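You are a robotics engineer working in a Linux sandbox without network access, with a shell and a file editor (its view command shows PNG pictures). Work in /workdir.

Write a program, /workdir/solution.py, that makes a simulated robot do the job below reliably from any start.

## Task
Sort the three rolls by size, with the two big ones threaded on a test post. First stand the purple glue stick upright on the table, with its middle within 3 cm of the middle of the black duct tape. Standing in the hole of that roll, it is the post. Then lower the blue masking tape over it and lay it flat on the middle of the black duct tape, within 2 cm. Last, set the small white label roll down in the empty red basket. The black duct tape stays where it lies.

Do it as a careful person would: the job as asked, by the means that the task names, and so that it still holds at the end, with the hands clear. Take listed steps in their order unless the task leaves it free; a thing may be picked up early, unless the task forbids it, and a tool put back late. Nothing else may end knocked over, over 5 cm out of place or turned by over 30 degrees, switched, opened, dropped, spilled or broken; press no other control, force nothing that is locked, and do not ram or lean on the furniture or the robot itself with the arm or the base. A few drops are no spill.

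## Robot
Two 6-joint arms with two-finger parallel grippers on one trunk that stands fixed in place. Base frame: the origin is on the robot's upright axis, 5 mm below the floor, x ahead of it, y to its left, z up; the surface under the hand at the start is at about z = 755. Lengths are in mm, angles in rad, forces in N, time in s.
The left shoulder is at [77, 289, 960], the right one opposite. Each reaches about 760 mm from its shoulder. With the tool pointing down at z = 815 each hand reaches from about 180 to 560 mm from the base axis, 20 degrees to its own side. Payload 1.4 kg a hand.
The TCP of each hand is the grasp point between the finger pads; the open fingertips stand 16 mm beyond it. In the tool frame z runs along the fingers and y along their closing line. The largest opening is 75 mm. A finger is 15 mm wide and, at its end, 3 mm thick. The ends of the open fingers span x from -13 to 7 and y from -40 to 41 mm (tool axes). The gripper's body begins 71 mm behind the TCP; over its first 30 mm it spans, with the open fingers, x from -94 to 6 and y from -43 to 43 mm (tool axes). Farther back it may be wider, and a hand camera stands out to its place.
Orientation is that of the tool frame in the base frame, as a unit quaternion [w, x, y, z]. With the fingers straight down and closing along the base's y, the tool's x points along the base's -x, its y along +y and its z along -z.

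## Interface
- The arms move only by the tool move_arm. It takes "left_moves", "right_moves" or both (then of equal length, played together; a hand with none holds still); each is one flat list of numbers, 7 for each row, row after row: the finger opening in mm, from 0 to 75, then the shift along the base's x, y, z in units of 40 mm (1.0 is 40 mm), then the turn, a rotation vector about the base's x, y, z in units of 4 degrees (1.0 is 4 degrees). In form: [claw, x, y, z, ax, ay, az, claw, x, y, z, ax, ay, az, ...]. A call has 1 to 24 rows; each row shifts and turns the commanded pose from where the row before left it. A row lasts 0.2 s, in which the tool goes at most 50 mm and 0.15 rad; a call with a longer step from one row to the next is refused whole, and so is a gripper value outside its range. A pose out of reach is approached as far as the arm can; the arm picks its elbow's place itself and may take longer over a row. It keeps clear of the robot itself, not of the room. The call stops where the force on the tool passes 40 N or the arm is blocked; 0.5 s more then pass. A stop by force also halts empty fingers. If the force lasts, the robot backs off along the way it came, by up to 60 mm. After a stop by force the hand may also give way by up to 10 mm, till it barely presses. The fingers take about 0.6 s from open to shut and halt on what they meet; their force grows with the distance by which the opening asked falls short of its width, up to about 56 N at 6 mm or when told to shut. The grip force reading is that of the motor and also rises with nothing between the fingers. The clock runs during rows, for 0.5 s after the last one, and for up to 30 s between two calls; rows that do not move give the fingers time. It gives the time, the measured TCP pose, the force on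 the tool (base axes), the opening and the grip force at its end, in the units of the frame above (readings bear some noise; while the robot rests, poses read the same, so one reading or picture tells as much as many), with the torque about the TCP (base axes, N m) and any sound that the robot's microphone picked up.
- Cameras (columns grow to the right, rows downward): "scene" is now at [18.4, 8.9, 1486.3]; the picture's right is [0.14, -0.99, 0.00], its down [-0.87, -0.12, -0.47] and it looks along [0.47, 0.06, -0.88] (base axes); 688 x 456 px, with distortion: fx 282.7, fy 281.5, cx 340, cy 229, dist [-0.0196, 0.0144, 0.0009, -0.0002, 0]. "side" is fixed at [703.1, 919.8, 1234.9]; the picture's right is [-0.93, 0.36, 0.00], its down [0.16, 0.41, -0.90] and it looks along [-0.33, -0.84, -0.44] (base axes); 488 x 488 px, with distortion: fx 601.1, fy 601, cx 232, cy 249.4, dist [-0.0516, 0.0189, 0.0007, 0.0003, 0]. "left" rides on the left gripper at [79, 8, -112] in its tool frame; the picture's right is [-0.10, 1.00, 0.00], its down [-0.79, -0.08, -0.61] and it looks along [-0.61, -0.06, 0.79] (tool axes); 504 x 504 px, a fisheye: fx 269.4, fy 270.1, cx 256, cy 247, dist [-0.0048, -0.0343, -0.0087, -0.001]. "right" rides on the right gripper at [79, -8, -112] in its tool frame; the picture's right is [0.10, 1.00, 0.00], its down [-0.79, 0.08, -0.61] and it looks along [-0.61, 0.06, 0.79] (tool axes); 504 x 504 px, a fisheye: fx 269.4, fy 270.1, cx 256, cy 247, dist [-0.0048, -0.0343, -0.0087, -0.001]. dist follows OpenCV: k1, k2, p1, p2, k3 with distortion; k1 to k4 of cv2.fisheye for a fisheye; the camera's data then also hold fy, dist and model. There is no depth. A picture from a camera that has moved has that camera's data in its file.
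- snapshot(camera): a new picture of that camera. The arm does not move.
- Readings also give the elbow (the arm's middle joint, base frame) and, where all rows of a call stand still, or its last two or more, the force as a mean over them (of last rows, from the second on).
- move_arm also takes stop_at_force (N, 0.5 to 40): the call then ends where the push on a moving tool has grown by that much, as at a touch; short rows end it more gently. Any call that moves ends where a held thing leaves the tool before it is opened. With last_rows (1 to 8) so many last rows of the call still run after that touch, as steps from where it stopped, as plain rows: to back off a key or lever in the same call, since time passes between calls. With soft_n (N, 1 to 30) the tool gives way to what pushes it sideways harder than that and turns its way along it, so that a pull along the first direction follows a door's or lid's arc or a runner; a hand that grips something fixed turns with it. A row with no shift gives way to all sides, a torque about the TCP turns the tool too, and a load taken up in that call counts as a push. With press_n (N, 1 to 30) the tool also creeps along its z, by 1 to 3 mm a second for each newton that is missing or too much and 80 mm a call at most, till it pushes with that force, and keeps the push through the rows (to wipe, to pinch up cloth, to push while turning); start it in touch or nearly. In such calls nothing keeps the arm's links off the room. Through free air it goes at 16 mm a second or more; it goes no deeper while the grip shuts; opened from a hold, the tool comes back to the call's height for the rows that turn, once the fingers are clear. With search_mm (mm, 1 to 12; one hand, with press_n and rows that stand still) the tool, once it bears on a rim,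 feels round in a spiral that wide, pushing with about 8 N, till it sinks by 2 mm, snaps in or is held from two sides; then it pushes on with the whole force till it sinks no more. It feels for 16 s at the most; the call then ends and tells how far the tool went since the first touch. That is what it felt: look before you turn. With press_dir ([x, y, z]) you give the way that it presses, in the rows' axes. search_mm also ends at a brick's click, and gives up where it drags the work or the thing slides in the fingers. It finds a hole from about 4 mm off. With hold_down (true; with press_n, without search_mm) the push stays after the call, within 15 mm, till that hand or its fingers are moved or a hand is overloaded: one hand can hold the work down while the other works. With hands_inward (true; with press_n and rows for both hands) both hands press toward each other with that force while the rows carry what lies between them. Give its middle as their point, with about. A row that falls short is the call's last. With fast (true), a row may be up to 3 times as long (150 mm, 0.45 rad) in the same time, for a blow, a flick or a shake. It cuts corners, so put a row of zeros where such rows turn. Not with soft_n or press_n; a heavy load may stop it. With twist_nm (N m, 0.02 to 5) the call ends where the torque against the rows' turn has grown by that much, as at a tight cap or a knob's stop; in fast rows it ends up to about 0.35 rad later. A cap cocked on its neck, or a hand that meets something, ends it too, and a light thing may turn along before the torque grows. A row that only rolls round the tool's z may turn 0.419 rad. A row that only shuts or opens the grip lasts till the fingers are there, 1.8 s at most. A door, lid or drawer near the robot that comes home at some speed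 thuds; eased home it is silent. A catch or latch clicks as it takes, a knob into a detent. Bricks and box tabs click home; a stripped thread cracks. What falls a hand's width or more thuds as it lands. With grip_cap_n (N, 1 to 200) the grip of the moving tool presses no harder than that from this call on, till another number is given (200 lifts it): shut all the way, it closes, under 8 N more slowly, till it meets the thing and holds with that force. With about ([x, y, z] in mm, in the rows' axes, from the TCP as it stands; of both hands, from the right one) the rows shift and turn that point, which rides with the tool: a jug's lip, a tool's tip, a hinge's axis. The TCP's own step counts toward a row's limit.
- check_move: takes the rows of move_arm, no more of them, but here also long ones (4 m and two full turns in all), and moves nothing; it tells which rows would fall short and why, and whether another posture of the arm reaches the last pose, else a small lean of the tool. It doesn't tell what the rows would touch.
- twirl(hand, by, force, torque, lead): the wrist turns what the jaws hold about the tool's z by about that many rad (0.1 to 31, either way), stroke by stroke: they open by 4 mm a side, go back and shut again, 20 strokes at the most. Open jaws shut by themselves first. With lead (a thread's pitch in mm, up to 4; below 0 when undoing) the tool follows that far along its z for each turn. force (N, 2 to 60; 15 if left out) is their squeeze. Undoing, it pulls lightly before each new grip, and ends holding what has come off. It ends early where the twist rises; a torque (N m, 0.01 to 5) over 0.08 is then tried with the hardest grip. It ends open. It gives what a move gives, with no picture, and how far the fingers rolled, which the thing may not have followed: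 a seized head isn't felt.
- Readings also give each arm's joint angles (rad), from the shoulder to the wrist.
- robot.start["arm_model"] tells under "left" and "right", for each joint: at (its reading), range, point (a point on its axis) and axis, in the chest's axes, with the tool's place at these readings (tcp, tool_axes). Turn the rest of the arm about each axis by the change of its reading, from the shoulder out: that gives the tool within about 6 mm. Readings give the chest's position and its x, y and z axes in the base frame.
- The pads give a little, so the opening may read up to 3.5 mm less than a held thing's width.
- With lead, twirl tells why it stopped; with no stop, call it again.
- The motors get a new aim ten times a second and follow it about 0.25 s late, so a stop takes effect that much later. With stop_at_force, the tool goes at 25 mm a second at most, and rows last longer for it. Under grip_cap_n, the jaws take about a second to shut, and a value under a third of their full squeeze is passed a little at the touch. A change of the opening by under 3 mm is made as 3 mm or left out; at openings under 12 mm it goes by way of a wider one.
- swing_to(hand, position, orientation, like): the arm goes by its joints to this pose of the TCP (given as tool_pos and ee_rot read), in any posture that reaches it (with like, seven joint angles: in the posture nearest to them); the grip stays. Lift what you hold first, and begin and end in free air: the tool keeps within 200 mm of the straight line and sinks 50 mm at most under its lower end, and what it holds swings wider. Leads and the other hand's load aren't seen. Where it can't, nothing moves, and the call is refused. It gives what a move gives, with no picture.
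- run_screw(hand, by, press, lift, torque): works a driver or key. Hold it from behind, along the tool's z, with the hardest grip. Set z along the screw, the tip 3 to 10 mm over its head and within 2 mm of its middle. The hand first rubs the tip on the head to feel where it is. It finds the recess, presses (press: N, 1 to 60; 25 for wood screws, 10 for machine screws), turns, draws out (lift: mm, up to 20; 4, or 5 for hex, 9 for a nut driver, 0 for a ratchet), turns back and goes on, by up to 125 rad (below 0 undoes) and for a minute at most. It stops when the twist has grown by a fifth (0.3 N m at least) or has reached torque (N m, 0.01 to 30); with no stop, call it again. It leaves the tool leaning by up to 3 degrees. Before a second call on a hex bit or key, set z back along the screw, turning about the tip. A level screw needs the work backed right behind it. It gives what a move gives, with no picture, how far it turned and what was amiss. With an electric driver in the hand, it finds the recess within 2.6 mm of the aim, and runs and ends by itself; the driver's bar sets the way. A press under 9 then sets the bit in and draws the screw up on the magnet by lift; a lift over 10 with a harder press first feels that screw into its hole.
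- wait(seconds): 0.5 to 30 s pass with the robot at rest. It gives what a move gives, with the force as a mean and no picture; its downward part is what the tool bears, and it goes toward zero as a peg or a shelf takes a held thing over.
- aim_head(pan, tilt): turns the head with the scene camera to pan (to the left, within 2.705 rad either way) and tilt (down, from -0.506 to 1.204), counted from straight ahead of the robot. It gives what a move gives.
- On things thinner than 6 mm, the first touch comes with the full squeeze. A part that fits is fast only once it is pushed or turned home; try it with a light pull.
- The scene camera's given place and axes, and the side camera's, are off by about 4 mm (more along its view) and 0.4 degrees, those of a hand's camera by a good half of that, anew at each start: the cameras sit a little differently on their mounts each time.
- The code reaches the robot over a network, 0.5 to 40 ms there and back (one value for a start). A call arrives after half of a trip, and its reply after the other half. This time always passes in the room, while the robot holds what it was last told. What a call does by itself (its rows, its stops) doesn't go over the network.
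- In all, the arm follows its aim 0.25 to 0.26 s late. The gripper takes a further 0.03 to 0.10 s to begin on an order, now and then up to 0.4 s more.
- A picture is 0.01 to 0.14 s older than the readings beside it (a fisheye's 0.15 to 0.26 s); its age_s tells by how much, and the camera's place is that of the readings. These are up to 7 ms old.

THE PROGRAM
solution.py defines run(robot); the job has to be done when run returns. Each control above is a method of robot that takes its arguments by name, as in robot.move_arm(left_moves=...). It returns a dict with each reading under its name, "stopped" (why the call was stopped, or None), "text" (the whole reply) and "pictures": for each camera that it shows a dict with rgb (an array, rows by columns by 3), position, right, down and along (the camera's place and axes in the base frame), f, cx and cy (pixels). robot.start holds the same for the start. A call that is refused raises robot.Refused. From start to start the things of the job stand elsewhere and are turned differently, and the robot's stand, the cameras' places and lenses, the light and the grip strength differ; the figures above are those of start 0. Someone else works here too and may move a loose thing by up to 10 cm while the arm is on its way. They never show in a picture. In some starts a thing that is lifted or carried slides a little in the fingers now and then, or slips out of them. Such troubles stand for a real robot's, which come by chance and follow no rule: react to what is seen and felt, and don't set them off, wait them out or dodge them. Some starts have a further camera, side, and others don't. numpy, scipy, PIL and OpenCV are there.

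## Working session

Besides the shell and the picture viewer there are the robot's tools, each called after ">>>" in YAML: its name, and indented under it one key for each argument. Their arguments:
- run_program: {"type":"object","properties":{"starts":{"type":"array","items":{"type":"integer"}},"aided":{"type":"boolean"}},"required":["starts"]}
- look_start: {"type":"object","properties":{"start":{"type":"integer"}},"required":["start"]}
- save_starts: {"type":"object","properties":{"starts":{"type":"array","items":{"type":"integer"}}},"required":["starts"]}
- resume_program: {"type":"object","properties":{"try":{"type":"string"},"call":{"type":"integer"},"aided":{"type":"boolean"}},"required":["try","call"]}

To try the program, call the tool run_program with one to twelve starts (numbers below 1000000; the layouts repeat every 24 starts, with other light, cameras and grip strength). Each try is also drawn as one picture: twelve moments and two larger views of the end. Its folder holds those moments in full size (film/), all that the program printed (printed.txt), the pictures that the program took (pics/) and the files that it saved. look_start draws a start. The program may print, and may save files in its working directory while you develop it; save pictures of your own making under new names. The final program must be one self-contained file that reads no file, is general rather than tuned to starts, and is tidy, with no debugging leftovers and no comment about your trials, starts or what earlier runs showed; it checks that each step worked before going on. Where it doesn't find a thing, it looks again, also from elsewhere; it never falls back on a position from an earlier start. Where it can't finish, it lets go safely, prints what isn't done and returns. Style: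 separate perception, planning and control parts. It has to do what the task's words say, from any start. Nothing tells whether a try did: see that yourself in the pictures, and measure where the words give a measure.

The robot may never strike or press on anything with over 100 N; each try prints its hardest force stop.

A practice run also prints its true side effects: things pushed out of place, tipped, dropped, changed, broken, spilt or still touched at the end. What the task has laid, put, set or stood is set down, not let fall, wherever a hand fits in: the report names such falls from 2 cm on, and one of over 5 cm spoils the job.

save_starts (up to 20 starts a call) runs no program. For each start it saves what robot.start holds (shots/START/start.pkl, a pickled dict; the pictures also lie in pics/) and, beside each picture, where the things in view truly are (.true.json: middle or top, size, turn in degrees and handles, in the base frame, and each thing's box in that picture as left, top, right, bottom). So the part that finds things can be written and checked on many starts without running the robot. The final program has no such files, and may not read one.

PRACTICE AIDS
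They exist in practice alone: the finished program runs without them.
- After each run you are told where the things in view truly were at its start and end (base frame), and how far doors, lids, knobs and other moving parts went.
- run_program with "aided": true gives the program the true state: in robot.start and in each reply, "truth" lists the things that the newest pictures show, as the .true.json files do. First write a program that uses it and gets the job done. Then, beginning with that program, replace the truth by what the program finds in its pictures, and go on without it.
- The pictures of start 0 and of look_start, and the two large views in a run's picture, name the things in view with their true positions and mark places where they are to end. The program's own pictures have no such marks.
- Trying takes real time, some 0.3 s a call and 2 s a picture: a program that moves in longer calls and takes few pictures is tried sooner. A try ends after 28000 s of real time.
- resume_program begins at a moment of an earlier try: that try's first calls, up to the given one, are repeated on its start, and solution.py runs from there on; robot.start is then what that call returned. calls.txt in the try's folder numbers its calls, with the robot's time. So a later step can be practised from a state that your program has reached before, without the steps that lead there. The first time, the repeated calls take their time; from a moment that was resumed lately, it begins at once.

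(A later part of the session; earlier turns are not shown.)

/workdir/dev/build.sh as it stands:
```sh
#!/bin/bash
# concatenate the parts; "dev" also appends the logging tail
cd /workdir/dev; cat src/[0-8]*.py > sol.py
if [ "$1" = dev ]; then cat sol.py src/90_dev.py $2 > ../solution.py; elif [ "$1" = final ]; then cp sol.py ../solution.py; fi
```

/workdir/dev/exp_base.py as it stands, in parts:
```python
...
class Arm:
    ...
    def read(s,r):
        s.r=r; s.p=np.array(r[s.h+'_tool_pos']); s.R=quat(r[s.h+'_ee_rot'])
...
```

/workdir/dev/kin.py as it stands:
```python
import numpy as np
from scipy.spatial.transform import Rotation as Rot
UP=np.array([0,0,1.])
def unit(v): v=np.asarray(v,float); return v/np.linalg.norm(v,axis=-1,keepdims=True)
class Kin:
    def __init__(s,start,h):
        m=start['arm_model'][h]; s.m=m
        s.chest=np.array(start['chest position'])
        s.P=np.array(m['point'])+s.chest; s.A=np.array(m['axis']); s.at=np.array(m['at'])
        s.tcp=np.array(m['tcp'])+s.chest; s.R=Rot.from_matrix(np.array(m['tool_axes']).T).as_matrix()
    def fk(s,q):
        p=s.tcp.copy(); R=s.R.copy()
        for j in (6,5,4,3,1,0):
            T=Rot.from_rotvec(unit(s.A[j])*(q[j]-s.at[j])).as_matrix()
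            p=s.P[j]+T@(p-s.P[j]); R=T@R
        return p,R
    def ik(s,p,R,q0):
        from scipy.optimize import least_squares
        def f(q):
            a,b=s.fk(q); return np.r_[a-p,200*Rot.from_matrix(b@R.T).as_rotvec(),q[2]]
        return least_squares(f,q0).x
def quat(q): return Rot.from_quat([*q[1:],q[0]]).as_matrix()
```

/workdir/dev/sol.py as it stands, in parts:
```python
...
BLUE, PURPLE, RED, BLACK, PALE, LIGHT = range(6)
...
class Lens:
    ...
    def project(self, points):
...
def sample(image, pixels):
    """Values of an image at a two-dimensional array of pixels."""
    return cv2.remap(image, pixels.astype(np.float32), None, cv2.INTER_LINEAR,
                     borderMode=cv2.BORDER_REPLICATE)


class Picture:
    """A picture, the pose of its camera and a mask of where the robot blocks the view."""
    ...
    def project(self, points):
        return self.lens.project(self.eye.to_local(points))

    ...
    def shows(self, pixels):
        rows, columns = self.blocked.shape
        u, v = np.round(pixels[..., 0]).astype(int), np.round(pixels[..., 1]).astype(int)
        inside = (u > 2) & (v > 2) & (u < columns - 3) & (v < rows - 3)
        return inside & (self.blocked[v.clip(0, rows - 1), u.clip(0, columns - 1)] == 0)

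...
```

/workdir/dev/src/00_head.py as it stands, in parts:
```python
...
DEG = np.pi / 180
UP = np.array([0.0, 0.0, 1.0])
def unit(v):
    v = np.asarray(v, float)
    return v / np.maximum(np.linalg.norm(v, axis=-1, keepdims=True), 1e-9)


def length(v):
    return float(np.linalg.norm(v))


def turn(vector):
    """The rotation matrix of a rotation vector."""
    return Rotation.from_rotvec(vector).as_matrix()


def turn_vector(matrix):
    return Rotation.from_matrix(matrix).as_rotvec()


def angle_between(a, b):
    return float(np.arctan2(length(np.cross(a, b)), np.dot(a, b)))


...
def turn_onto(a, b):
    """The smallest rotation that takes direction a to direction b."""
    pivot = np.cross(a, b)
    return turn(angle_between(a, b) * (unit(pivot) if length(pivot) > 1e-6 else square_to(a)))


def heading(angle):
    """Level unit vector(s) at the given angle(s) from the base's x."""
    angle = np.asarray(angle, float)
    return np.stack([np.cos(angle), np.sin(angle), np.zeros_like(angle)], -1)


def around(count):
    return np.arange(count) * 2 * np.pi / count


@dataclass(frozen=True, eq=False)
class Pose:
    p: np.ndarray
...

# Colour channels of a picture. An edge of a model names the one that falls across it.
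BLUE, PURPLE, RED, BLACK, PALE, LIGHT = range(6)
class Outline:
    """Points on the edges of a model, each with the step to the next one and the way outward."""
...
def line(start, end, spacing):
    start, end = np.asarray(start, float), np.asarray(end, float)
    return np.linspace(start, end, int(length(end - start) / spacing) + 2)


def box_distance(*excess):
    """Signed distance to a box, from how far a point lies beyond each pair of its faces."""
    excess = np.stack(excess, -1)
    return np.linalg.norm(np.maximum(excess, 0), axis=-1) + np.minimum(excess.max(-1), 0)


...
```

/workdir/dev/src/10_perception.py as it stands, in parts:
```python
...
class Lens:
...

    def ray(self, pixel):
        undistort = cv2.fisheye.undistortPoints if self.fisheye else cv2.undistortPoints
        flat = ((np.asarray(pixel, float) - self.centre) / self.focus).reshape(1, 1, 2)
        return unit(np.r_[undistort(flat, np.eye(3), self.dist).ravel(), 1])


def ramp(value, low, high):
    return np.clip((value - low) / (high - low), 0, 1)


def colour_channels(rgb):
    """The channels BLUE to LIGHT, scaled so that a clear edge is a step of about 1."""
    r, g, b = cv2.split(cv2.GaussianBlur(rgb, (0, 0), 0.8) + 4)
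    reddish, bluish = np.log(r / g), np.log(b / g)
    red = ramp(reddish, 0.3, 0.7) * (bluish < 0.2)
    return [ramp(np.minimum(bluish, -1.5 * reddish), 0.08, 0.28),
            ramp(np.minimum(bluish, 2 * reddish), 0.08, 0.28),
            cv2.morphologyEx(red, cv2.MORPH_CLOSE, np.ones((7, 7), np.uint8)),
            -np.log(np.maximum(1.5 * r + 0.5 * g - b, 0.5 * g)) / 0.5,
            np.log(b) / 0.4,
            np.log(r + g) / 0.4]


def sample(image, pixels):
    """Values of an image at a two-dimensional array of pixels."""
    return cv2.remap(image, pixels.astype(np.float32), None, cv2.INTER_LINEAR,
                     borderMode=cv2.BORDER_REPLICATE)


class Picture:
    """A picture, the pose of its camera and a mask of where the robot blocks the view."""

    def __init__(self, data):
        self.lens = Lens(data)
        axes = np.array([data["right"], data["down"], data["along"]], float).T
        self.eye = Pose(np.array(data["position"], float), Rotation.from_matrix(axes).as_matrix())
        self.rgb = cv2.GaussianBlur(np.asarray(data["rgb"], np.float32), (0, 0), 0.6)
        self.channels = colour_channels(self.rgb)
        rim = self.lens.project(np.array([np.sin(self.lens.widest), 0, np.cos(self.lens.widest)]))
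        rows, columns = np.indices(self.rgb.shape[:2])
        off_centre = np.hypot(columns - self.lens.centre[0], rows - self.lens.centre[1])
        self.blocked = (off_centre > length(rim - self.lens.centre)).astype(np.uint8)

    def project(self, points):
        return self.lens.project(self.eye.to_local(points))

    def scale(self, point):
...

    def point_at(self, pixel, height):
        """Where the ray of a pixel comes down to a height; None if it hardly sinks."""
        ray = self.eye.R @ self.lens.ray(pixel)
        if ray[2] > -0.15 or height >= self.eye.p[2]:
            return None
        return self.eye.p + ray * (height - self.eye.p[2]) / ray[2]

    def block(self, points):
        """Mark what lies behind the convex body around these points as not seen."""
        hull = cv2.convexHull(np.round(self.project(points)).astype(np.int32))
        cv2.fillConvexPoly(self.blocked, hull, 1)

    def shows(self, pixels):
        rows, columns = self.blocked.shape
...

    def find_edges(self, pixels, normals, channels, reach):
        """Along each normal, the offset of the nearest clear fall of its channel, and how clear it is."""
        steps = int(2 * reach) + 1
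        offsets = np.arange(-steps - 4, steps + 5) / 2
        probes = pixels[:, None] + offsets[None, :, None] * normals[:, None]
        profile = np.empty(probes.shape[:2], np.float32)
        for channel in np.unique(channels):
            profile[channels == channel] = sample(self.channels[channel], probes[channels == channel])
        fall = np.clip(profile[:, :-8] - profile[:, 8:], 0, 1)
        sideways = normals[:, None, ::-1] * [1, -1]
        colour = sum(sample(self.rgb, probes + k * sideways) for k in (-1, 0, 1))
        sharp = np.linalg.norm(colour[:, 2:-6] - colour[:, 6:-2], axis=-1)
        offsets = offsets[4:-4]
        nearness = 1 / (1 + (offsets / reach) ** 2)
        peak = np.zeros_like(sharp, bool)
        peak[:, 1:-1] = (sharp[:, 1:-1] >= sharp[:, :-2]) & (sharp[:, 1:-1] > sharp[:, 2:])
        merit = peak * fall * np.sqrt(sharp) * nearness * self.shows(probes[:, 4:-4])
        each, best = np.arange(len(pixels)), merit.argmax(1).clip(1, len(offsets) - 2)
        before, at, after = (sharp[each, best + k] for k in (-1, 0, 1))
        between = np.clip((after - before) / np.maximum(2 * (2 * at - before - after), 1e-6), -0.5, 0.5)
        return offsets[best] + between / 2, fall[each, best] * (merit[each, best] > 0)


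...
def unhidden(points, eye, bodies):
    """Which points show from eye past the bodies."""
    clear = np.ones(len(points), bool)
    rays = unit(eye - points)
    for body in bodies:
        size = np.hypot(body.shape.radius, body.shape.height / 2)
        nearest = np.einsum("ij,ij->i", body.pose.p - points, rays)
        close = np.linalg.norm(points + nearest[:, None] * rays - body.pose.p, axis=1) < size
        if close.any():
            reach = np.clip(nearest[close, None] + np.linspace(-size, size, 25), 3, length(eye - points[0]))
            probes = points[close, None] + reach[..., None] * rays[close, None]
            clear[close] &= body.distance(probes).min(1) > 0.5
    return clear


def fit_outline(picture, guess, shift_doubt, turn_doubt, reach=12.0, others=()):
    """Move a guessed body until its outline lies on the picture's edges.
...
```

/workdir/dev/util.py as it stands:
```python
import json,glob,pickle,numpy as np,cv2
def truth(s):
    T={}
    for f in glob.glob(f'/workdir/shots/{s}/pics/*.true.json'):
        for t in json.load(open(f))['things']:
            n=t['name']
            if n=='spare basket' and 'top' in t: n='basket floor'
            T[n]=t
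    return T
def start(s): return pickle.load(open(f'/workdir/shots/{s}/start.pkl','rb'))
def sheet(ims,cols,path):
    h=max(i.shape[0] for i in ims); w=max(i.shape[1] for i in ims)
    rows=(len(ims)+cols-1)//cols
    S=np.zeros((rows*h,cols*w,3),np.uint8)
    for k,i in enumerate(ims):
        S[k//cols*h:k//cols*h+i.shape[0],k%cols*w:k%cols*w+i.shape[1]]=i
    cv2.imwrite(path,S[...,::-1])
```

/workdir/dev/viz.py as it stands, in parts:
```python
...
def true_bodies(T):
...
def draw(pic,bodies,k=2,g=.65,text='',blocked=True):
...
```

View /workdir/dev/a.png

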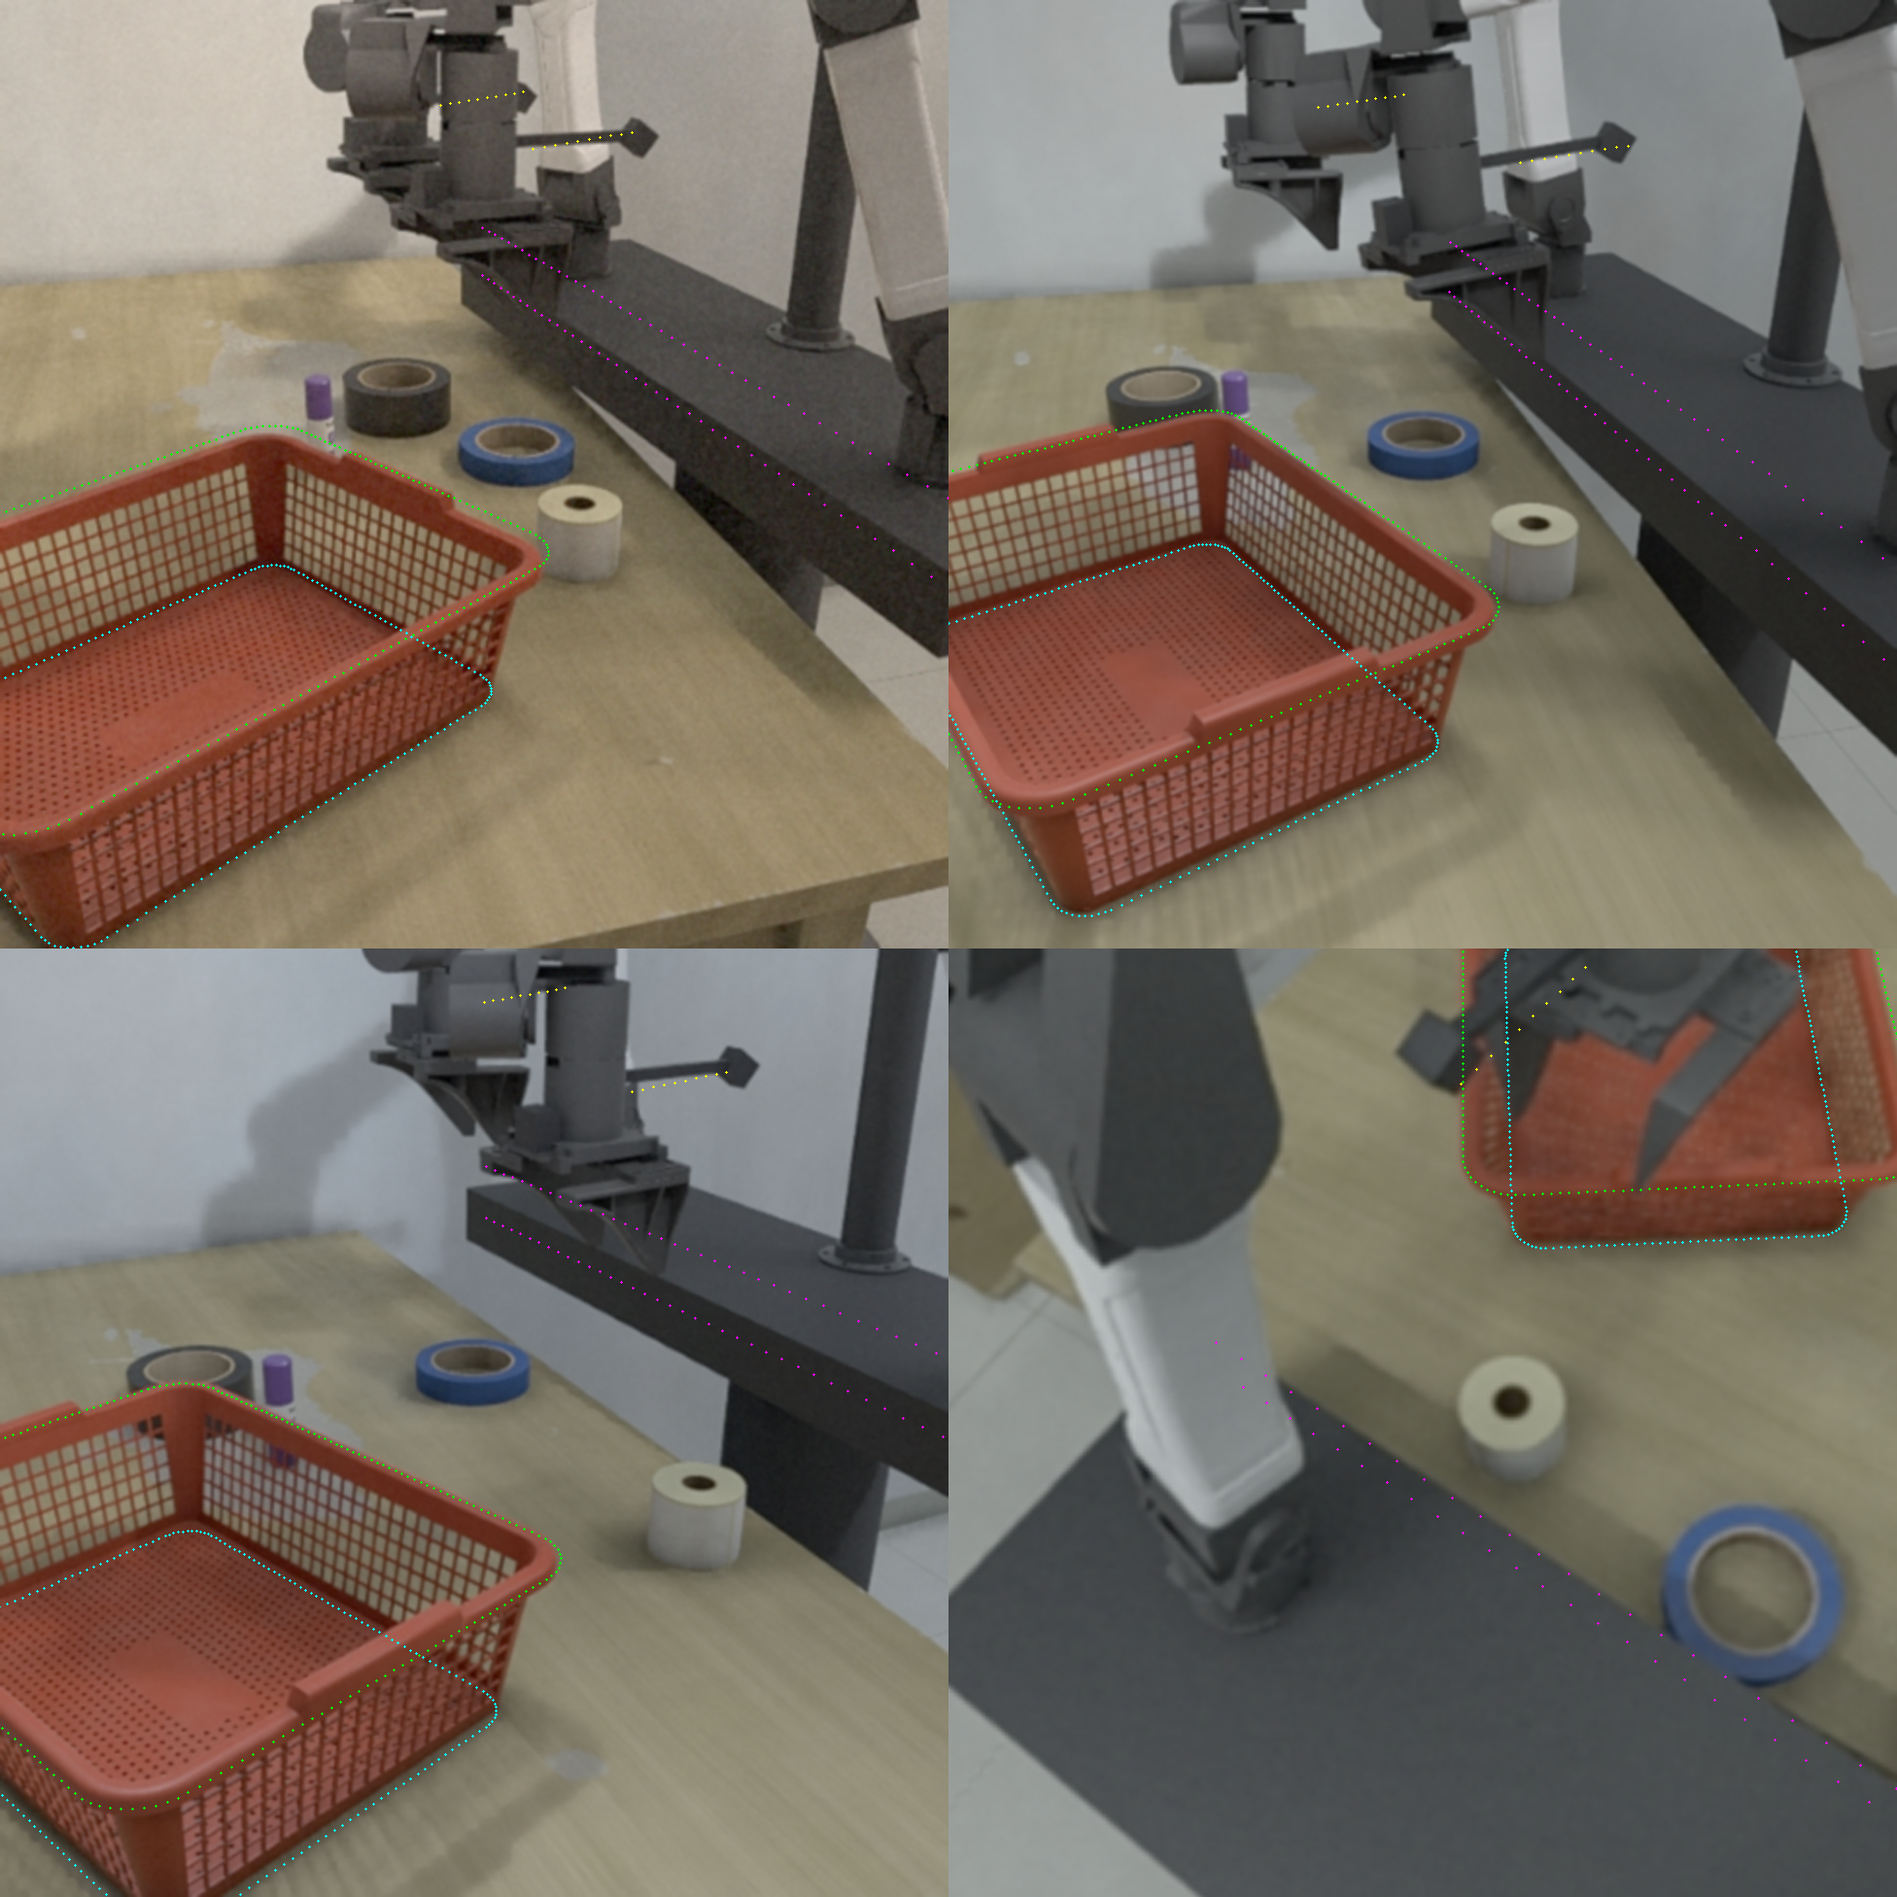

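```bash
cd /workdir/dev; cat > t3.py <<'E'
from viz import *
xs=np.arange(120,210,1.); zs=np.arange(770,920,1.)
X,Z,Y=np.meshgrid(xs,zs,np.arange(-200,200,10.),indexing='ij')
P=np.stack([X,Y,Z],-1).reshape(-1,40,3)
out=[]
for cams in (['scene'],['side'],['left','right']):
  acc=0
  for s in range(20):
    for cam in cams:
      pic=Picture(start(s)['pictures'][cam]); u=pic.project(P)
      v=sample(pic.channels[LIGHT],u); ok=pic.shows(u)
      g=np.gradient(v.reshape(len(xs),len(zs),40),axis=0)*ok.reshape(len(xs),len(zs),40)
      acc=acc+g.mean(-1)
  out.append(acc)
a,b,c=out
for z in (800,830,850,860,870,890):
    k=int(z-770); print(z,'scene edge x',xs[a[:,k].argmax()],'side dark->light',xs[b[:,k].argmax()],'light->dark',xs[b[:,k].argmin()],'hand',xs[c[:,k].argmax()],c[:,k].max())
E
python t3.py
```

```text
800 scene edge x 179.0 side dark->light 166.0 light->dark 193.0 hand 166.0 1.4265363
830 scene edge x 171.0 side dark->light 161.0 light->dark 133.0 hand 169.0 1.4593523
850 scene edge x 167.0 side dark->light 162.0 light->dark 154.0 hand 166.0 1.256887
860 scene edge x 164.0 side dark->light 161.0 light->dark 155.0 hand 168.0 1.4135141
870 scene edge x 162.0 side dark->light 161.0 light->dark 176.0 hand 171.0 1.5581874
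890 scene edge x 157.0 side dark->light 160.0 light->dark 206.0 hand 173.0 1.2865229
```

```bash
cd /workdir/dev; cat >> t3.py <<'E'
ims=[]
for m in out:
    im=cv2.resize(np.clip(128+127*m.T[::-1]/np.abs(m).max()*1.0,0,255).astype(np.uint8),None,fx=4,fy=4); im=np.dstack([im]*3)
    for z in range(780,920,20): cv2.putText(im,'-%d'%z,(0,int((919-z)*4+4)),0,.4,(255,0,0),1)
    for x in range(140,210,20): cv2.putText(im,'|%d'%x,(int((x-120)*4),12),0,.4,(255,0,0),1)
    ims.append(im)
sheet(ims,3,'a.png')
E
python t3.py >/dev/null
```

```text
(no output)
```

View /workdir/dev/a.png

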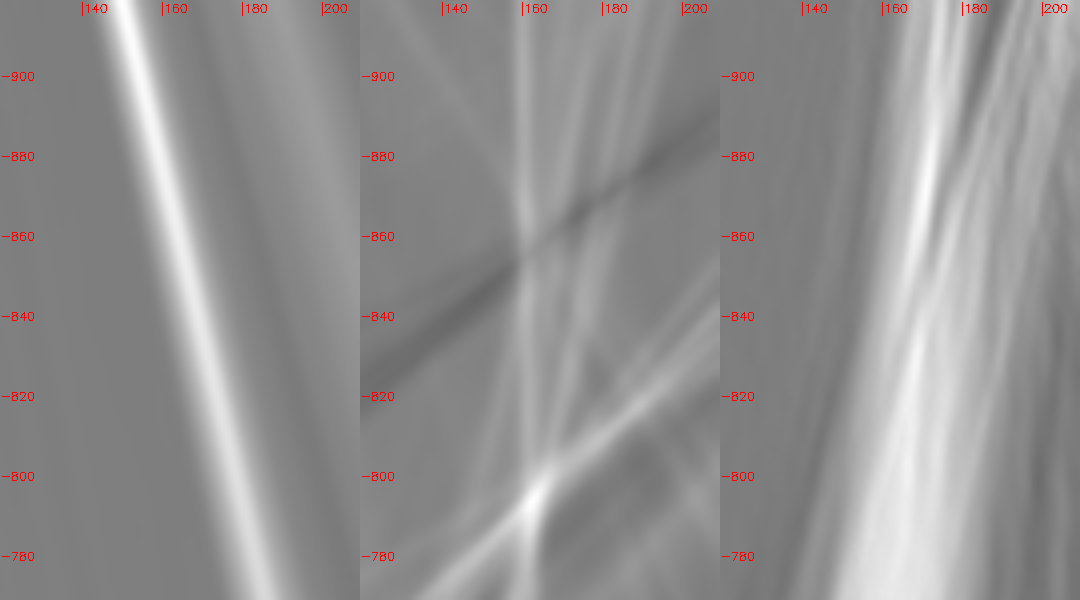

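```bash
cd /workdir/dev; python - <<'E'
import re
p='src/00_head.py'; s=open(p).read()
a=s.index('@dataclass(frozen=True, eq=False)\nclass Pose:'); b=s.index('# Colour channels')
s=s[:a]+'''def ramp(value, low, high):
    return np.clip((value - low) / (high - low), 0, 1)


@dataclass(frozen=True, eq=False)
class Pose:
    """A position with an orientation, or an array of them."""
    p: np.ndarray
    R: np.ndarray = field(default_factory=lambda: np.eye(3))

    @staticmethod
    def along(position, axis):
        """The pose with its z along axis and its y level."""
        level = unit(np.cross(UP, axis)) if length(axis[:2]) > 1e-6 else np.array([0.0, 1.0, 0.0])
        return Pose(np.asarray(position, float), np.column_stack([np.cross(level, axis), level, axis]))

    @staticmethod
    def chain(parts):
        return Pose(np.vstack([part.p.reshape(-1, 3) for part in parts]),
                    np.vstack([part.R.reshape(-1, 3, 3) for part in parts]))

    @property
    def axis(self):
        return self.R[..., 2]

    @property
    def tilt(self):
        return angle_between(self.axis, UP)

    def __len__(self):
        return len(self.p)

    def __getitem__(self, index):
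        return Pose(self.p[index], self.R[index])

    def __matmul__(self, other):
        return Pose(self.p + (self.R @ other.p[..., None])[..., 0], self.R @ other.R)

    def inverse(self):
        return Pose(-self.p @ self.R, self.R.T)

    def to_base(self, points):
        origin = self.p if self.p.ndim == 1 else self.p[..., None, :]
        return np.asarray(points) @ np.swapaxes(self.R, -1, -2) + origin

    def to_local(self, points):
        return (np.asarray(points) - self.p) @ self.R

    def shifted(self, shift):
        p = self.p + shift
        return Pose(p, np.broadcast_to(self.R, p.shape + (3,)).copy())

    def turned(self, rotation, centre):
        return Pose(centre + rotation @ (self.p - centre), rotation @ self.R)

    def line_to(self, other, spacing):
        """Poses along the straight way to the other, both ends included."""
        twist = turn_vector(other.R @ self.R.T)
        count = int(max(length(other.p - self.p), 250 * length(twist)) / spacing) + 2
        share = np.linspace(0, 1, count)[:, None]
        return Pose(self.p + share * (other.p - self.p), turn(share * twist) @ self.R)


'''+s[b:]
a=s.index('@dataclass(frozen=True, eq=False)\nclass Cylinder:')
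s=s[:a]+'''def box_points(low, high, spacing):
    """Points spread over the faces of a box."""
    points = np.array(list(product(*(line([a], [b], spacing)[:, 0] for a, b in zip(low, high)))))
    return points[((points == low) | (points == high)).any(1)]


@dataclass(frozen=True, eq=False)
class Cylinder:
    """A roll or the stick, about its own z axis, with the origin in its middle."""
    name: str
    radius: float
    bore: float
    height: float
    bands: tuple = ()      # (channel, from, to): coloured stretches of its side, counted from its foot
    circles: tuple = ()    # (channel, radius, +1 if the channel falls outward else -1) on its end faces
    postures: tuple = ()   # (tilt in degrees, height of its lowest point): ways in which it may rest
    chamfer: float = 0.0
    glossy: float = 0.0    # up to this height its side mirrors the table when seen at a slant

    @property
    def size(self):
        return np.hypot(self.radius, self.height / 2)

    @property
    def reversible(self):
        return len(self.bands) == 1

    @property
    def patch(self):
        """Channel, radius and place along its axis of its most telling patch of colour."""
        channel, low, high = self.bands[-1]
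        return channel, self.radius + 3, (low + high - self.height) / 2

    def orientations(self, tilt):
        count = 1 if tilt == 0 else 8
        bearings = around(count) / (2 if tilt == 90 and self.reversible else 1)
        return turn(tilt * DEG * heading(bearings))

    def depth(self, axis):
        """How far its lowest point lies under its middle."""
        return abs(axis[2]) * self.height / 2 + length(axis[:2]) * self.radius

    def distance(self, points):
        """Signed distance from points in its own frame."""
        r = np.hypot(points[..., 0], points[..., 1])
        across = np.maximum(r - self.radius, self.bore - r) if self.bore else r - self.radius
        return box_distance(across, np.abs(points[..., 2]) - self.height / 2)

    def surface(self):
        """Points spread over its sides, in its own frame."""
        levels = line([-self.height / 2], [self.height / 2], 26)[:, 0]
        return np.vstack([r * heading(around(int(r * 0.35) + 3)) + z * UP
                          for r in (self.radius, self.bore) if r for z in levels])

    def outline(self, eye, spacing):
        """The edges that show from eye, in its own frame."""
        facing, away = np.arctan2(eye[1], eye[0]), length(eye[:2])
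        graze = np.arccos(self.radius / max(away, self.radius))
        mirrored = self.glossy if away - self.radius < 0.42 * length(eye) else 0

        def arc(radius, start, end):
            return heading(facing + line([start], [end], spacing / radius)[:, 0])

        strokes = []
        for channel, low, high in self.bands:
            low, high = max(low, mirrored) - self.height / 2, high - self.height / 2
            for level, side in ((low, -1), (high, 1)):
                is_end = side * level >= self.height / 2
                if is_end and side * (eye[2] - level) > 0:
                    out = arc(self.radius, graze, 2 * np.pi - graze)
                else:
                    out = arc(self.radius, -graze, graze)
                slope = out * is_end + side * UP
                inset = is_end * self.chamfer / 2 * slope
                strokes.append((channel, self.radius * out + level * UP - inset, slope))
            if graze > 0:
                for out in heading([facing - graze, facing + graze]):
                    strokes.append((channel, self.radius * out + line(low * UP, high * UP, spacing), out))
        if abs(eye[2]) - self.height / 2 > 0.2 * away:
            for channel, radius, sense in self.circles:
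                out = arc(radius, -graze, graze) if radius == self.radius else arc(radius, -np.pi, np.pi)
                strokes.append((channel, radius * out + np.sign(eye[2]) * self.height / 2 * UP, sense * out))
        return Outline(strokes)


class Basket:
    """A box with round corners, sloping walls and a lip, with the origin in its middle."""
    name = "basket"
    height, floor, size = 110.0, 4.0, 250.0
    core = np.array([141.0, 102.0])     # half the distance between the centres of its corners
    foot, lip = 25.0, 55.0              # how far it reaches beyond them, below and above
    patch = RED, 170.0, 0.0
    postures = ((0, 0),)

    def orientations(self, tilt):
        return turn(around(8)[:, None] / 2 * UP)

    def depth(self, axis):
        return self.height / 2

    def beyond_floor(self, points):
        """How far points lie outside the edge of its floor, seen from above."""
        return box_distance(*(np.abs(points[..., k]) - self.core[k] for k in (0, 1))) - self.foot

    def distance(self, points):
        out, z = self.beyond_floor(points), points[..., 2] + self.height / 2
        handle = 10 * (np.abs(points[..., 1]) < 75)
        floor = box_distance(out, z - self.floor)
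        wall = box_distance(np.abs(out - 0.15 * z + 2) - 3, z - self.height)
        lip = box_distance(np.abs(out - 23) - 9, np.maximum(z - self.height - handle, 92 - z))
        return np.minimum(floor, np.minimum(wall, lip))

    def outline(self, eye, spacing):
        """The foot of each wall that faces eye, and the lip of each other one."""
        strokes = []
        for out in heading(around(4)):
            half = abs(self.core @ out[:2])
            reach = np.cross(UP, out) * (abs(self.core[::-1] @ out[:2]) + 10)
            foot = (half + self.foot) * out - self.height / 2 * UP
            lip = (half + self.lip) * out + (self.height / 2 - 4) * UP
            faces_eye = np.cross(lip - foot, eye - foot) @ np.cross(UP, out) > 0
            middle, slope = (foot, out - UP) if faces_eye else (lip, out + UP)
            strokes.append((RED, line(middle - reach, middle + reach, spacing), slope))
        return Outline(strokes)


STICK = Cylinder("glue stick", 12, 0, 97, bands=((PURPLE, 0, 23), (PALE, 23, 59), (PURPLE, 59, 97)),
                 postures=((0, 0), (90, 0), (45, 0), (90, 40)), chamfer=2, glossy=19)
MASKING = Cylinder("masking tape", 56, 38, 25, bands=((BLUE, 0, 25),), circles=((BLUE, 41, -1),),
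                   postures=((0, 0), (0, 48), (30, 10), (90, 0)))
DUCT = Cylinder("duct tape", 57.5, 38, 48, bands=((BLACK, 0, 48),), circles=((BLACK, 41, -1),),
                postures=((0, 0),), glossy=48)
LABEL = Cylinder("label roll", 34, 12, 56, bands=((PALE, 0, 56),), circles=((LIGHT, 34, 1), (LIGHT, 13, -1)),
                 postures=((0, 0), (90, 0)))
BASKET = Basket()
THINGS = BASKET, MASKING, DUCT, LABEL, STICK


@dataclass(frozen=True, eq=False)
class Body:
    """A shape at a pose."""
    shape: object
    pose: Pose

    @property
    def foot(self):
        """Height of its lowest point."""
        return self.pose.p[2] - self.shape.depth(self.pose.axis)

    @property
    def top(self):
        return 2 * self.pose.p[2] - self.foot

    def distance(self, points):
        return self.shape.distance(self.pose.to_local(points))

    def carried(self, tool):
        """Where a body given in the tool frame is."""
        return Body(self.shape, tool @ self.pose)


@dataclass(frozen=True)
class Hand:
    """The gripper at an opening, in the tool frame."""
    opening: float
    SECTIONS = ((15, -4, 3), (0, -17, 5.5), (-13, -29, 8), (-28, -42, 14), (-44, -57, 21), (-56, -90, 24))
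    BACK = 6.5      # a section of a finger: its z, the x of its slanted edge, its thickness; BACK is its other x

    def finger(self, side, sections):
        return np.array([(x, side * (self.opening / 2 + out), z) for z, front, thickness in sections
                         for x in line([front], [self.BACK], 20)[:, 0] for out in (0, thickness)])

    def parts(self):
        """Points on each of its convex parts, the camera last."""
        fingers = [self.finger(side, sections) for side in (1, -1)
                   for sections in (self.SECTIONS[:3], self.SECTIONS[2:5], self.SECTIONS[4:])]
        palm = box_points((-94, -43, -90), (6, 43, -66), 26)
        motor = np.vstack([31 * heading(around(8)) + (-44, 0, z) for z in range(-115, -250, -40)])
        stalk = line((-10, 0, -108), (70, 0, -115), 12)
        return [*fingers, palm, motor, stalk, box_points((69, -22, -137), (103, 22, -103), 24)]

    def surface(self):
        return np.unique(np.vstack(self.parts()), axis=0)

    def outline(self, eye, spacing):
        """The edges of the fingers as the hand's own camera sees them."""
        edges = (((6.5, 3.2, 11), (6.5, 7.5, -12.9), (0, 1, 0)),
                 ((6.5, 7.5, -12.9), (6.5, 21.3, -46), (0, 1, 0)),
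                 ((-7.4, -0.4, 11), (-42.7, 1.7, -28), (0, -1, 0)),
                 ((6.5, 0.3, 14), (6.5, 2.3, 14), (0, 0, 1)))
        return Outline([(BLACK, (line(start, end, spacing) + (0, self.opening / 2, 0)) * mirror, out * mirror)
                        for mirror in np.array([(1, 1, 1), (1, -1, 1)]) for start, end, out in edges])


PLATE = np.array([(-60.0, -480.0, 797.0), (165.0, 480.0, 859.0)])     # corners of the plate that bears the arms


'''
open(p,'w').write(s)

p='src/10_perception.py'; s=open(p).read()
s=s.replace('''def ramp(value, low, high):
    return np.clip((value - low) / (high - low), 0, 1)


''','')
s=s.replace('''    return [ramp(np.minimum(bluish, -1.5 * reddish), 0.08, 0.28),
''','''    blue = ramp(np.minimum(bluish, -1.5 * reddish), 0.08, 0.28)
    return [blue,
''').replace("0.5 * g)) / 0.5,","0.5 * g)) / 0.5 - 4 * blue,")
s=s.replace("        size = np.hypot(body.shape.radius, body.shape.height / 2)\n","        size = body.shape.size\n")
a=s.index('    def ray(self, pixel):'); b=s.index('def colour_channels'); s=s[:a].rstrip()+'\n\n\n'+s[b:]
a=s.index('    def point_at('); b=s.index('    def block('); s=s[:a]+s[b:]
s=s.replace('''        cv2.fillConvexPoly(self.blocked, hull, 1)
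''','''        cv2.fillConvexPoly(self.blocked, hull, 1)
        cv2.polylines(self.blocked, [hull], True, 1, 3)
''')
s=s.replace('''    def find_edges(''','''    def find_patches(self, channel, radius, height, count):
        """Points at a height around which a disc is higher in the channel than its surroundings."""
        cell = max(radius / 8, 3.0)
        grid = np.stack(np.meshgrid(np.arange(150, 900, cell), np.arange(-750, 750, cell), [height]), -1)[:, :, 0]
        pixels = self.project(grid)
        shown = self.shows(pixels).astype(np.float32)
        if shown.sum() < 20:
            return []
        values = sample(self.channels[channel], pixels)
        usual = 0 if channel in (BLUE, PURPLE, RED) else np.median(values[shown > 0])
        values = np.clip(values - usual, -0.3, 1.5) * shown
        half = int(1.4 * radius / cell)
        away = np.hypot(*np.mgrid[-half:half + 1, -half:half + 1]) * cell / radius
        disc, surroundings = away < 1, (away > 1.1) & (away < 1.4)
        contrast = cv2.filter2D(values, -1, disc / disc.sum() - surroundings / surroundings.sum(),
                                borderType=cv2.BORDER_CONSTANT)
        points, least = [], max(0.06, 0.3 * contrast.max())
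        while len(points) < count and contrast.max() > least:
            points.append(grid.reshape(-1, 3)[contrast.argmax()])
            contrast[np.linalg.norm(grid - points[-1], axis=-1) < 1.5 * radius] = 0
        return points

    def find_edges(''')
s=s.rstrip()+'''


'''
open(p,'w').write(s)
E
cat > src/20_world.py <<'E'
def refit(picture, guess, others, reach=15.0):
    """Fit a thing that rests somewhere near the guess."""
    if guess.pose.tilt > 0.01:
        return fit_outline(picture, guess, (20, 20, 8), 15 * DEG, reach, others)
    return fit_outline(picture, guess, (25, 25, 8), (picture.tilt_doubt, picture.tilt_doubt, 0.3), reach, others)


def search(picture, shape, table, others):
    """Fits of a shape anywhere in the picture, the likelier postures first."""
    channel, radius, offset = shape.patch
    patches = picture.find_patches(channel, radius, table + shape.height / 2, 3)
    for tilt, foot in shape.postures:
        fits = []
        for patch, R in product(patches, shape.orientations(tilt)):
            ray, axis = patch - picture.eye.p, R[:, 2]
            drop = table + foot + shape.depth(axis) + offset * axis[2] - picture.eye.p[2]
            if drop < -20:
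                guess = Body(shape, Pose(picture.eye.p + ray * drop / ray[2] - offset * axis, R))
                fits.append(refit(picture, guess, others, reach=max(12, radius / 2.5)))
        fits.sort(key=lambda fit: -fit.merit)
        yield fits[:2] + [refit(picture, at_rest(fit.body), others) for fit in fits[:2]]


def at_rest(body):
    """The body with the slight tilt of its fit taken out, and a roll's axis pointing up."""
    position, R = body.pose.p, body.pose.R
    if body.shape is BASKET:
        return Body(BASKET, Pose(position, turn_onto(R[:, 2], UP) @ R))
    axis = -R[:, 2] if body.shape.reversible and R[2, 2] < 0 else R[:, 2]
    if angle_between(axis, UP) < (14 if body.shape is STICK else 8) * DEG:
        axis = UP
    return Body(body.shape, Pose.along(position, axis))


E
sed -i 's/    def __init__(self, data):\n        self.lens/XX/' src/10_perception.py
python - <<'E'
p='/workdir/dev/src/10_perception.py'; s=open(p).read()
s=s.replace('''        self.rgb = cv2.Gauss''','''        self.tilt_doubt = 0.6 * DEG
        self.rgb = cv2.Gauss''')
open(p,'w').write(s)
E
./build.sh; cat > t4.py <<'E'
from viz import *
from kin import quat
import time,sys
# global search in the saved start pictures
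cam=sys.argv[1]
for s in range(20):
    d=start(s); T=truth(s); TB=true_bodies(T); table=T['duct tape']['foot_top_z'][0]
    if 'spare basket' in T:
        b=T['spare basket']; TB[BASKET]=Body(BASKET,Pose(np.array([*b['centre'][:2],table+55]),turn(UP*b['yaw']*DEG)))
    pic=Picture(d['pictures'][cam])
    pic.block(box_points(*PLATE,40))
    for h in ('left','right'):
        t=Pose(np.array(d[h+'_tool_pos']),quat(d[h+'_ee_rot']))
        for part in Hand(75).parts()[:-3 if cam==h else None]: pic.block(t.to_base(part))
        if cam=='scene':
            P=np.array(d['arm_model'][h]['point'])[[0,1,3,4,5]]+[0,0,960]
            for a,b in zip(P,P[1:]): pic.block(np.vstack([c+45*unit(box_points((-1,)*3,(1,)*3,1.1)) for c in (a,b)]))
    if cam!='scene': pic.tilt_doubt=4*DEG
    out=f'{s:2d}'; t0=time.time()
    for sh in THINGS:
        best=None
        for fits in search(pic,sh,755,[]):
            for f in fits:
                if best is None or f.merit>best.merit: best=f
            if best and best.quality>.8: break
        if best is None or sh not in TB: out+=' | %-26s'%'none'; continue
        e=best.body.pose.p-TB[sh].pose.p
        out+=' | %4.0f%4.0f%4.0f t%2.0f q%3.0f s%3.0f'%(*e,best.body.pose.tilt/DEG,100*best.quality,100*best.shown/best.whole)
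    print(out,'%.1f'%(time.time()-t0))
E
python t4.py scene; python t4.py right
```

```text
 0 |  -97 135   0 t 0 q 22 s 37 |   -1   4   9 t 0 q100 s100 |   -0   7   6 t 0 q 88 s 67 |    1   5   0 t 0 q 94 s 98 |    3   5   2 t 0 q 67 s100 0.7
 1 |   24-107  -7 t 0 q 28 s 58 |   -4   0  13 t 0 q100 s 73 |  381 323  -1 t 0 q 40 s 47 |    1   3  -1 t 0 q100 s 85 |    5   0  -2 t 0 q 64 s100 0.6
 2 |   53-167   9 t 0 q 21 s 65 |    2   1   6 t 0 q100 s100 | -264  45  -2 t 0 q 37 s100 | -136 500  18 t79 q 32 s100 |   -3   2  12 t 0 q 73 s100 0.8
 3 |   52-125   7 t 0 q 29 s 55 |   -2   4  11 t 0 q 99 s100 |  321  34   9 t 0 q 43 s 48 |   -0   2   8 t 0 q 89 s100 |   24   2   5 t48 q 65 s100 0.6
 4 |  -19 104  -3 t 0 q 43 s 35 |    4   1  -4 t 0 q100 s 87 |    4  -0  -8 t 0 q100 s 89 |  329 445   2 t104 q 40 s 65 |    1   2  -1 t 0 q 77 s100 0.8
 5 |   85  72   0 t 0 q 11 s 41 |    3   3   0 t 0 q100 s 71 |    2   3  -1 t 0 q 94 s 73 |    4   0  -2 t 0 q 83 s 92 |    0   3   3 t 0 q 75 s100 0.7
 6 | none                       |    3   5  -1 t 0 q 99 s100 | -318 162  11 t 0 q 37 s100 |  193 463  22 t104 q 40 s 84 |   -8   7  12 t 0 q 80 s100 0.4
 7 |    8-119  11 t 0 q 29 s 62 |    3   7   8 t 0 q 99 s100 |  175  67   6 t 0 q 34 s 53 |   71-625  13 t82 q 61 s 61 |    2   7   9 t 0 q 83 s100 0.4
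 8 | none                       |    0  16   8 t 0 q 95 s 65 |    3  18   2 t 0 q100 s 93 |  311 613  14 t104 q 57 s100 |   -6  17  11 t 0 q 74 s100 0.7
 9 |  -84 -20   6 t 0 q 34 s 35 |    0   7   3 t 0 q100 s100 |  -27  62   5 t 0 q 27 s 89 |  619-511  16 t97 q 37 s100 |   -6   8   8 t 0 q 82 s100 0.4
10 |  -41  35  18 t 0 q 84 s 35 |    3  -4  14 t 0 q100 s100 |    3  -1  14 t 0 q 86 s 58 |    2  -4  10 t 0 q 95 s100 |    1  -1  15 t 0 q 63 s100 0.6
11 |   -4 164   5 t 0 q 43 s 28 |   -3   1  16 t 0 q100 s100 |  258 282   3 t 0 q 36 s 48 |  244 532   9 t83 q 39 s 71 |    3   0   7 t 0 q 78 s100 0.8
12 |  -56 -50  12 t 0 q 41 s 49 |   -9  -0   9 t 0 q100 s100 |  231 936   8 t 0 q 32 s 49 |   -5  -2   6 t 0 q 94 s100 |  -13  -0  15 t 0 q 78 s100 0.7
13 |    6  -6   8 t 0 q 92 s 30 |    7  -4   8 t 0 q100 s100 |   -6-248   3 t 0 q 34 s 38 |   12  -5  -0 t 0 q 94 s100 |    9  -5   4 t 0 q 78 s100 0.8
14 |   -8 -53  -1 t 0 q 43 s 65 |   -6   0   8 t 0 q100 s 82 |   -6   3   6 t 0 q 87 s100 |   -2   2  -0 t 0 q 95 s100 |   -3   0   1 t 0 q 63 s100 0.7
15 | none                       |    0   2   5 t 0 q100 s100 |   -0   3   2 t 0 q 99 s 98 |  187-398  14 t86 q 53 s 43 |   -5   3   9 t 0 q 75 s100 0.8
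16 |  142  59  -9 t 0 q 34 s 62 |   -2   4   0 t 0 q100 s100 |   -0   6  -1 t 0 q100 s 38 |  218 504   9 t105 q 65 s 80 |   -6   6   4 t 0 q 77 s100 0.8
17 |  113-105  14 t 0 q 21 s 58 |   -0   2  12 t 0 q 99 s 95 | -148  21  10 t 0 q 42 s 92 |   -0   2   5 t 0 q 97 s100 |   -4   3  15 t 0 q 65 s100 0.7
18 |  -10  -6  14 t 0 q 86 s 71 |   -5   4   4 t 0 q100 s 54 |   -5  47  16 t 0 q 60 s 31 |   -2   3  -2 t 0 q 89 s100 |  -13   1  14 t 0 q 62 s100 0.8
19 |  -63 -11   4 t 0 q 18 s 36 |   -1   0   5 t 0 q100 s100 |   54-646   4 t 0 q 30 s 29 | -141-934   9 t86 q 41 s 76 |   -1  -1   4 t 0 q 74 s100 0.8
 0 |  -39   3  19 t 8 q 85 s 46 |   -3   8   4 t 2 q100 s 13 |  -14   3   3 t 2 q100 s 74 |   22  59  19 t83 q 57 s 90 |   -9  -5   5 t 2 q 84 s100 0.5
 1 |  -39  28   1 t 0 q 53 s 28 |  -17 -22  -6 t 7 q100 s 45 |  -20 -30 -17 t 4 q 94 s 66 |   -4 -34   7 t52 q 52 s 84 |  -21 -33 -14 t 3 q 72 s100 0.9
 2 |  -97  83  13 t 7 q 91 s 42 |  -11   1  -1 t 5 q100 s 53 |   -5  15 -18 t 1 q100 s100 |  117-884  24 t78 q 67 s 51 |  -20  11  -5 t 1 q 75 s100 1.1
 3 |    6  99  18 t 2 q 95 s 50 |    1  15   5 t 1 q100 s 27 |    3  16   6 t 3 q100 s 90 |  153-287  13 t82 q 41 s100 |    2  15   9 t 2 q 74 s 90 1.1
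 4 |    9 -14  14 t 0 q 96 s 56 |   -3   6  -3 t 0 q100 s 23 |   -5   3   1 t 1 q 95 s 96 |  585-810   3 t89 q 22 s100 |   -2   1   4 t 1 q 68 s100 0.9
 5 |  -43 -25  -2 t 7 q 99 s 67 | none                       |   -8   5 -14 t 2 q100 s100 |  158-119   7 t90 q 49 s 85 |  -18  -0  -0 t 0 q 55 s 75 0.7
 6 | none                       | none                       |  -19  -1  -9 t 4 q100 s 69 |  -16  25  34 t72 q 73 s 78 |  -25  -4   7 t 2 q 80 s100 0.5
 7 |    5 -15   4 t 1 q 80 s 53 |    8  -4  -3 t 2 q 99 s 47 |    2  -7  -1 t 2 q 91 s 79 |   14 -17   7 t84 q 82 s100 |    5 -14   1 t 2 q 86 s 86 0.5
 8 | none                       |   -9  -1   1 t 2 q100 s 88 |   -5   0  -2 t 2 q100 s100 |  584-721  20 t84 q 32 s100 | none                       0.4
 9 |  -36  -8   5 t 4 q100 s 67 | none                       |    0   4  -4 t 1 q100 s 86 |  209-322   9 t88 q 54 s100 |   -9   1   2 t 1 q 68 s 74 0.9
10 |  -68 -66  16 t 7 q 53 s 60 | none                       |   16   5  -2 t 0 q 81 s 80 |  104-459  19 t95 q 42 s 81 |  -63   5  10 t44 q 15 s 29 0.7
11 |   14 -11   7 t 1 q 98 s 66 |    9   1  -1 t 1 q 99 s 67 |    5  -7   4 t 3 q 99 s 61 |   20   7   4 t126 q 60 s 91 |    9  -4   3 t 1 q 77 s100 1.1
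12 |  -46  12  16 t 4 q100 s 59 |  -11  10   1 t 4 q100 s 61 |    3  13  -7 t 3 q 81 s 85 |  -13  49  26 t80 q 66 s 71 |  -14  14   4 t 2 q 82 s 79 0.5
13 |  112 113  13 t 6 q 68 s 75 |   14  31   4 t 3 q 99 s 48 |   12  20  17 t 6 q 99 s 89 |   25  34  20 t 6 q 94 s100 | none                       0.2
14 |   73 -89   9 t 2 q 34 s 66 | none                       |  251 258  -2 t 1 q 27 s 86 |    5-990   5 t96 q 70 s 61 |    5   4   2 t 2 q 76 s100 0.9
15 | none                       |    9   3   7 t 0 q 99 s 39 |   -5  -2   8 t 1 q100 s100 |  177-421  12 t106 q 44 s 74 |   24   6   2 t48 q 75 s 20 1.1
16 |    4  47  17 t 9 q 86 s 34 |   12  19   7 t 4 q100 s100 |  398-245  -3 t 3 q 49 s 54 |    2  17   4 t 3 q 95 s 96 |   13  30  10 t 2 q 75 s100 0.8
17 |   13  50  29 t 7 q 97 s 48 |   29   0  54 t78 q 22 s 56 |    4  24   7 t 4 q 90 s100 |   29  95  24 t79 q 56 s100 | none                       0.5
18 |    3 -36  -9 t 4 q 89 s 76 | none                       |   -5 -15   2 t 3 q 90 s 89 |  600-1067  21 t92 q 36 s100 |  -33 -18   9 t42 q 50 s 15 0.6
19 |  -22  17  14 t 1 q 98 s 62 |   -1   9   3 t 1 q100 s 68 |    2  19   0 t 2 q 98 s100 |  129-523   7 t100 q 49 s 64 |   -2  20   2 t 2 q 74 s 52 1.0
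```

```bash
cd /workdir/dev; cat > t5.py <<'E'
from viz import *
from kin import quat
ims=[]
for s,cam in ((1,'scene'),(14,'scene'),(3,'right'),(5,'right'),(7,'right'),(11,'right')):
    d=start(s); T=truth(s); TB=true_bodies(T); table=T['duct tape']['foot_top_z'][0]
    b=T['spare basket']; TB[BASKET]=Body(BASKET,Pose(np.array([*b['centre'][:2],table+55]),turn(UP*b['yaw']*DEG)))
    pic=Picture(d['pictures'][cam])
    pic.block(box_points(*PLATE,40))
    for h in ('left','right'):
        t=Pose(np.array(d[h+'_tool_pos']),quat(d[h+'_ee_rot']))
        for part in Hand(75).parts()[:-3 if cam==h else None]: pic.block(t.to_base(part))
        if cam=='scene':
            P=np.array(d['arm_model'][h]['point'])[[0,1,3,4,5]]+[0,0,960]
            for a,b in zip(P,P[1:]): pic.block(np.vstack([c+45*unit(box_points((-1,)*3,(1,)*3,1.1)) for c in (a,b)]))
    if cam!='scene': pic.tilt_doubt=4*DEG
    print(TB[BASKET].pose.p,pic.find_patches(RED,170,810,3),refit(pic,TB[BASKET],[]).quality, TB[LABEL].pose.p,pic.find_patches(PALE,37,783,3))
    best=max((f for fits in search(pic,BASKET,755,[]) for f in fits),key=lambda f:f.merit)
    ims+=[draw(pic,[best.body],1),np.dstack([(pic.channels[RED]*255).astype(np.uint8)]*3)]
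sheet([i[:,:504] for i in ims],4,'a.png')
E
python t5.py
```

```text
[685. 245. 812.] [array([745. , 121.2, 810. ])] 0.7075866652657385 [288. 279. 785.] [array([626.4, 716.1, 783. ]), array([293.4, 290.6, 783. ]), array([168.5, 716.1, 783. ])]
[581. 348. 813.] [array([532.5, 270. , 810. ])] 0.9700613584150936 [246. 256. 786.] [array([256.4, 267.5, 783. ]), array([ 538.5, -324.5,  783. ]), array([450.6, -56.2, 783. ])]
[652. 259. 801.] [array([596.2, 333.8, 810. ])] 0.0 [260. 229. 774.] [array([418.2, -56.2, 783. ]), array([ 871.5, -500.2,  783. ]), array([ 876.1, -713. ,  783. ])]
[599. 113. 809.] [array([490. ,  57.5, 810. ]), array([660. , 248.8, 810. ])] 0.10008832299328661 [252. -26. 782.] [array([866.9, 184.2, 783. ]), array([ 413.6, -130.2,  783. ]), array([866.9, 716.1, 783. ])]
[683. 304. 804.] [array([617.5, 291.2, 810. ]), array([766.2, 503.8, 810. ])] 0.8039714168519932 [423. 276. 777.] [array([436.8, -37.8, 783. ]), array([450.6, 286. , 783. ]), array([ 695.8, -722.2,  783. ])]
[580. 161. 807.] [array([511.2, 142.5, 810. ]), array([787.5, 355. , 810. ])] 0.9713386432241585 [299. 157. 780.] [array([321.1, 184.2, 783. ]), array([ 866.9, -694.5,  783. ]), array([ 483. , -282.9,  783. ])]
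```

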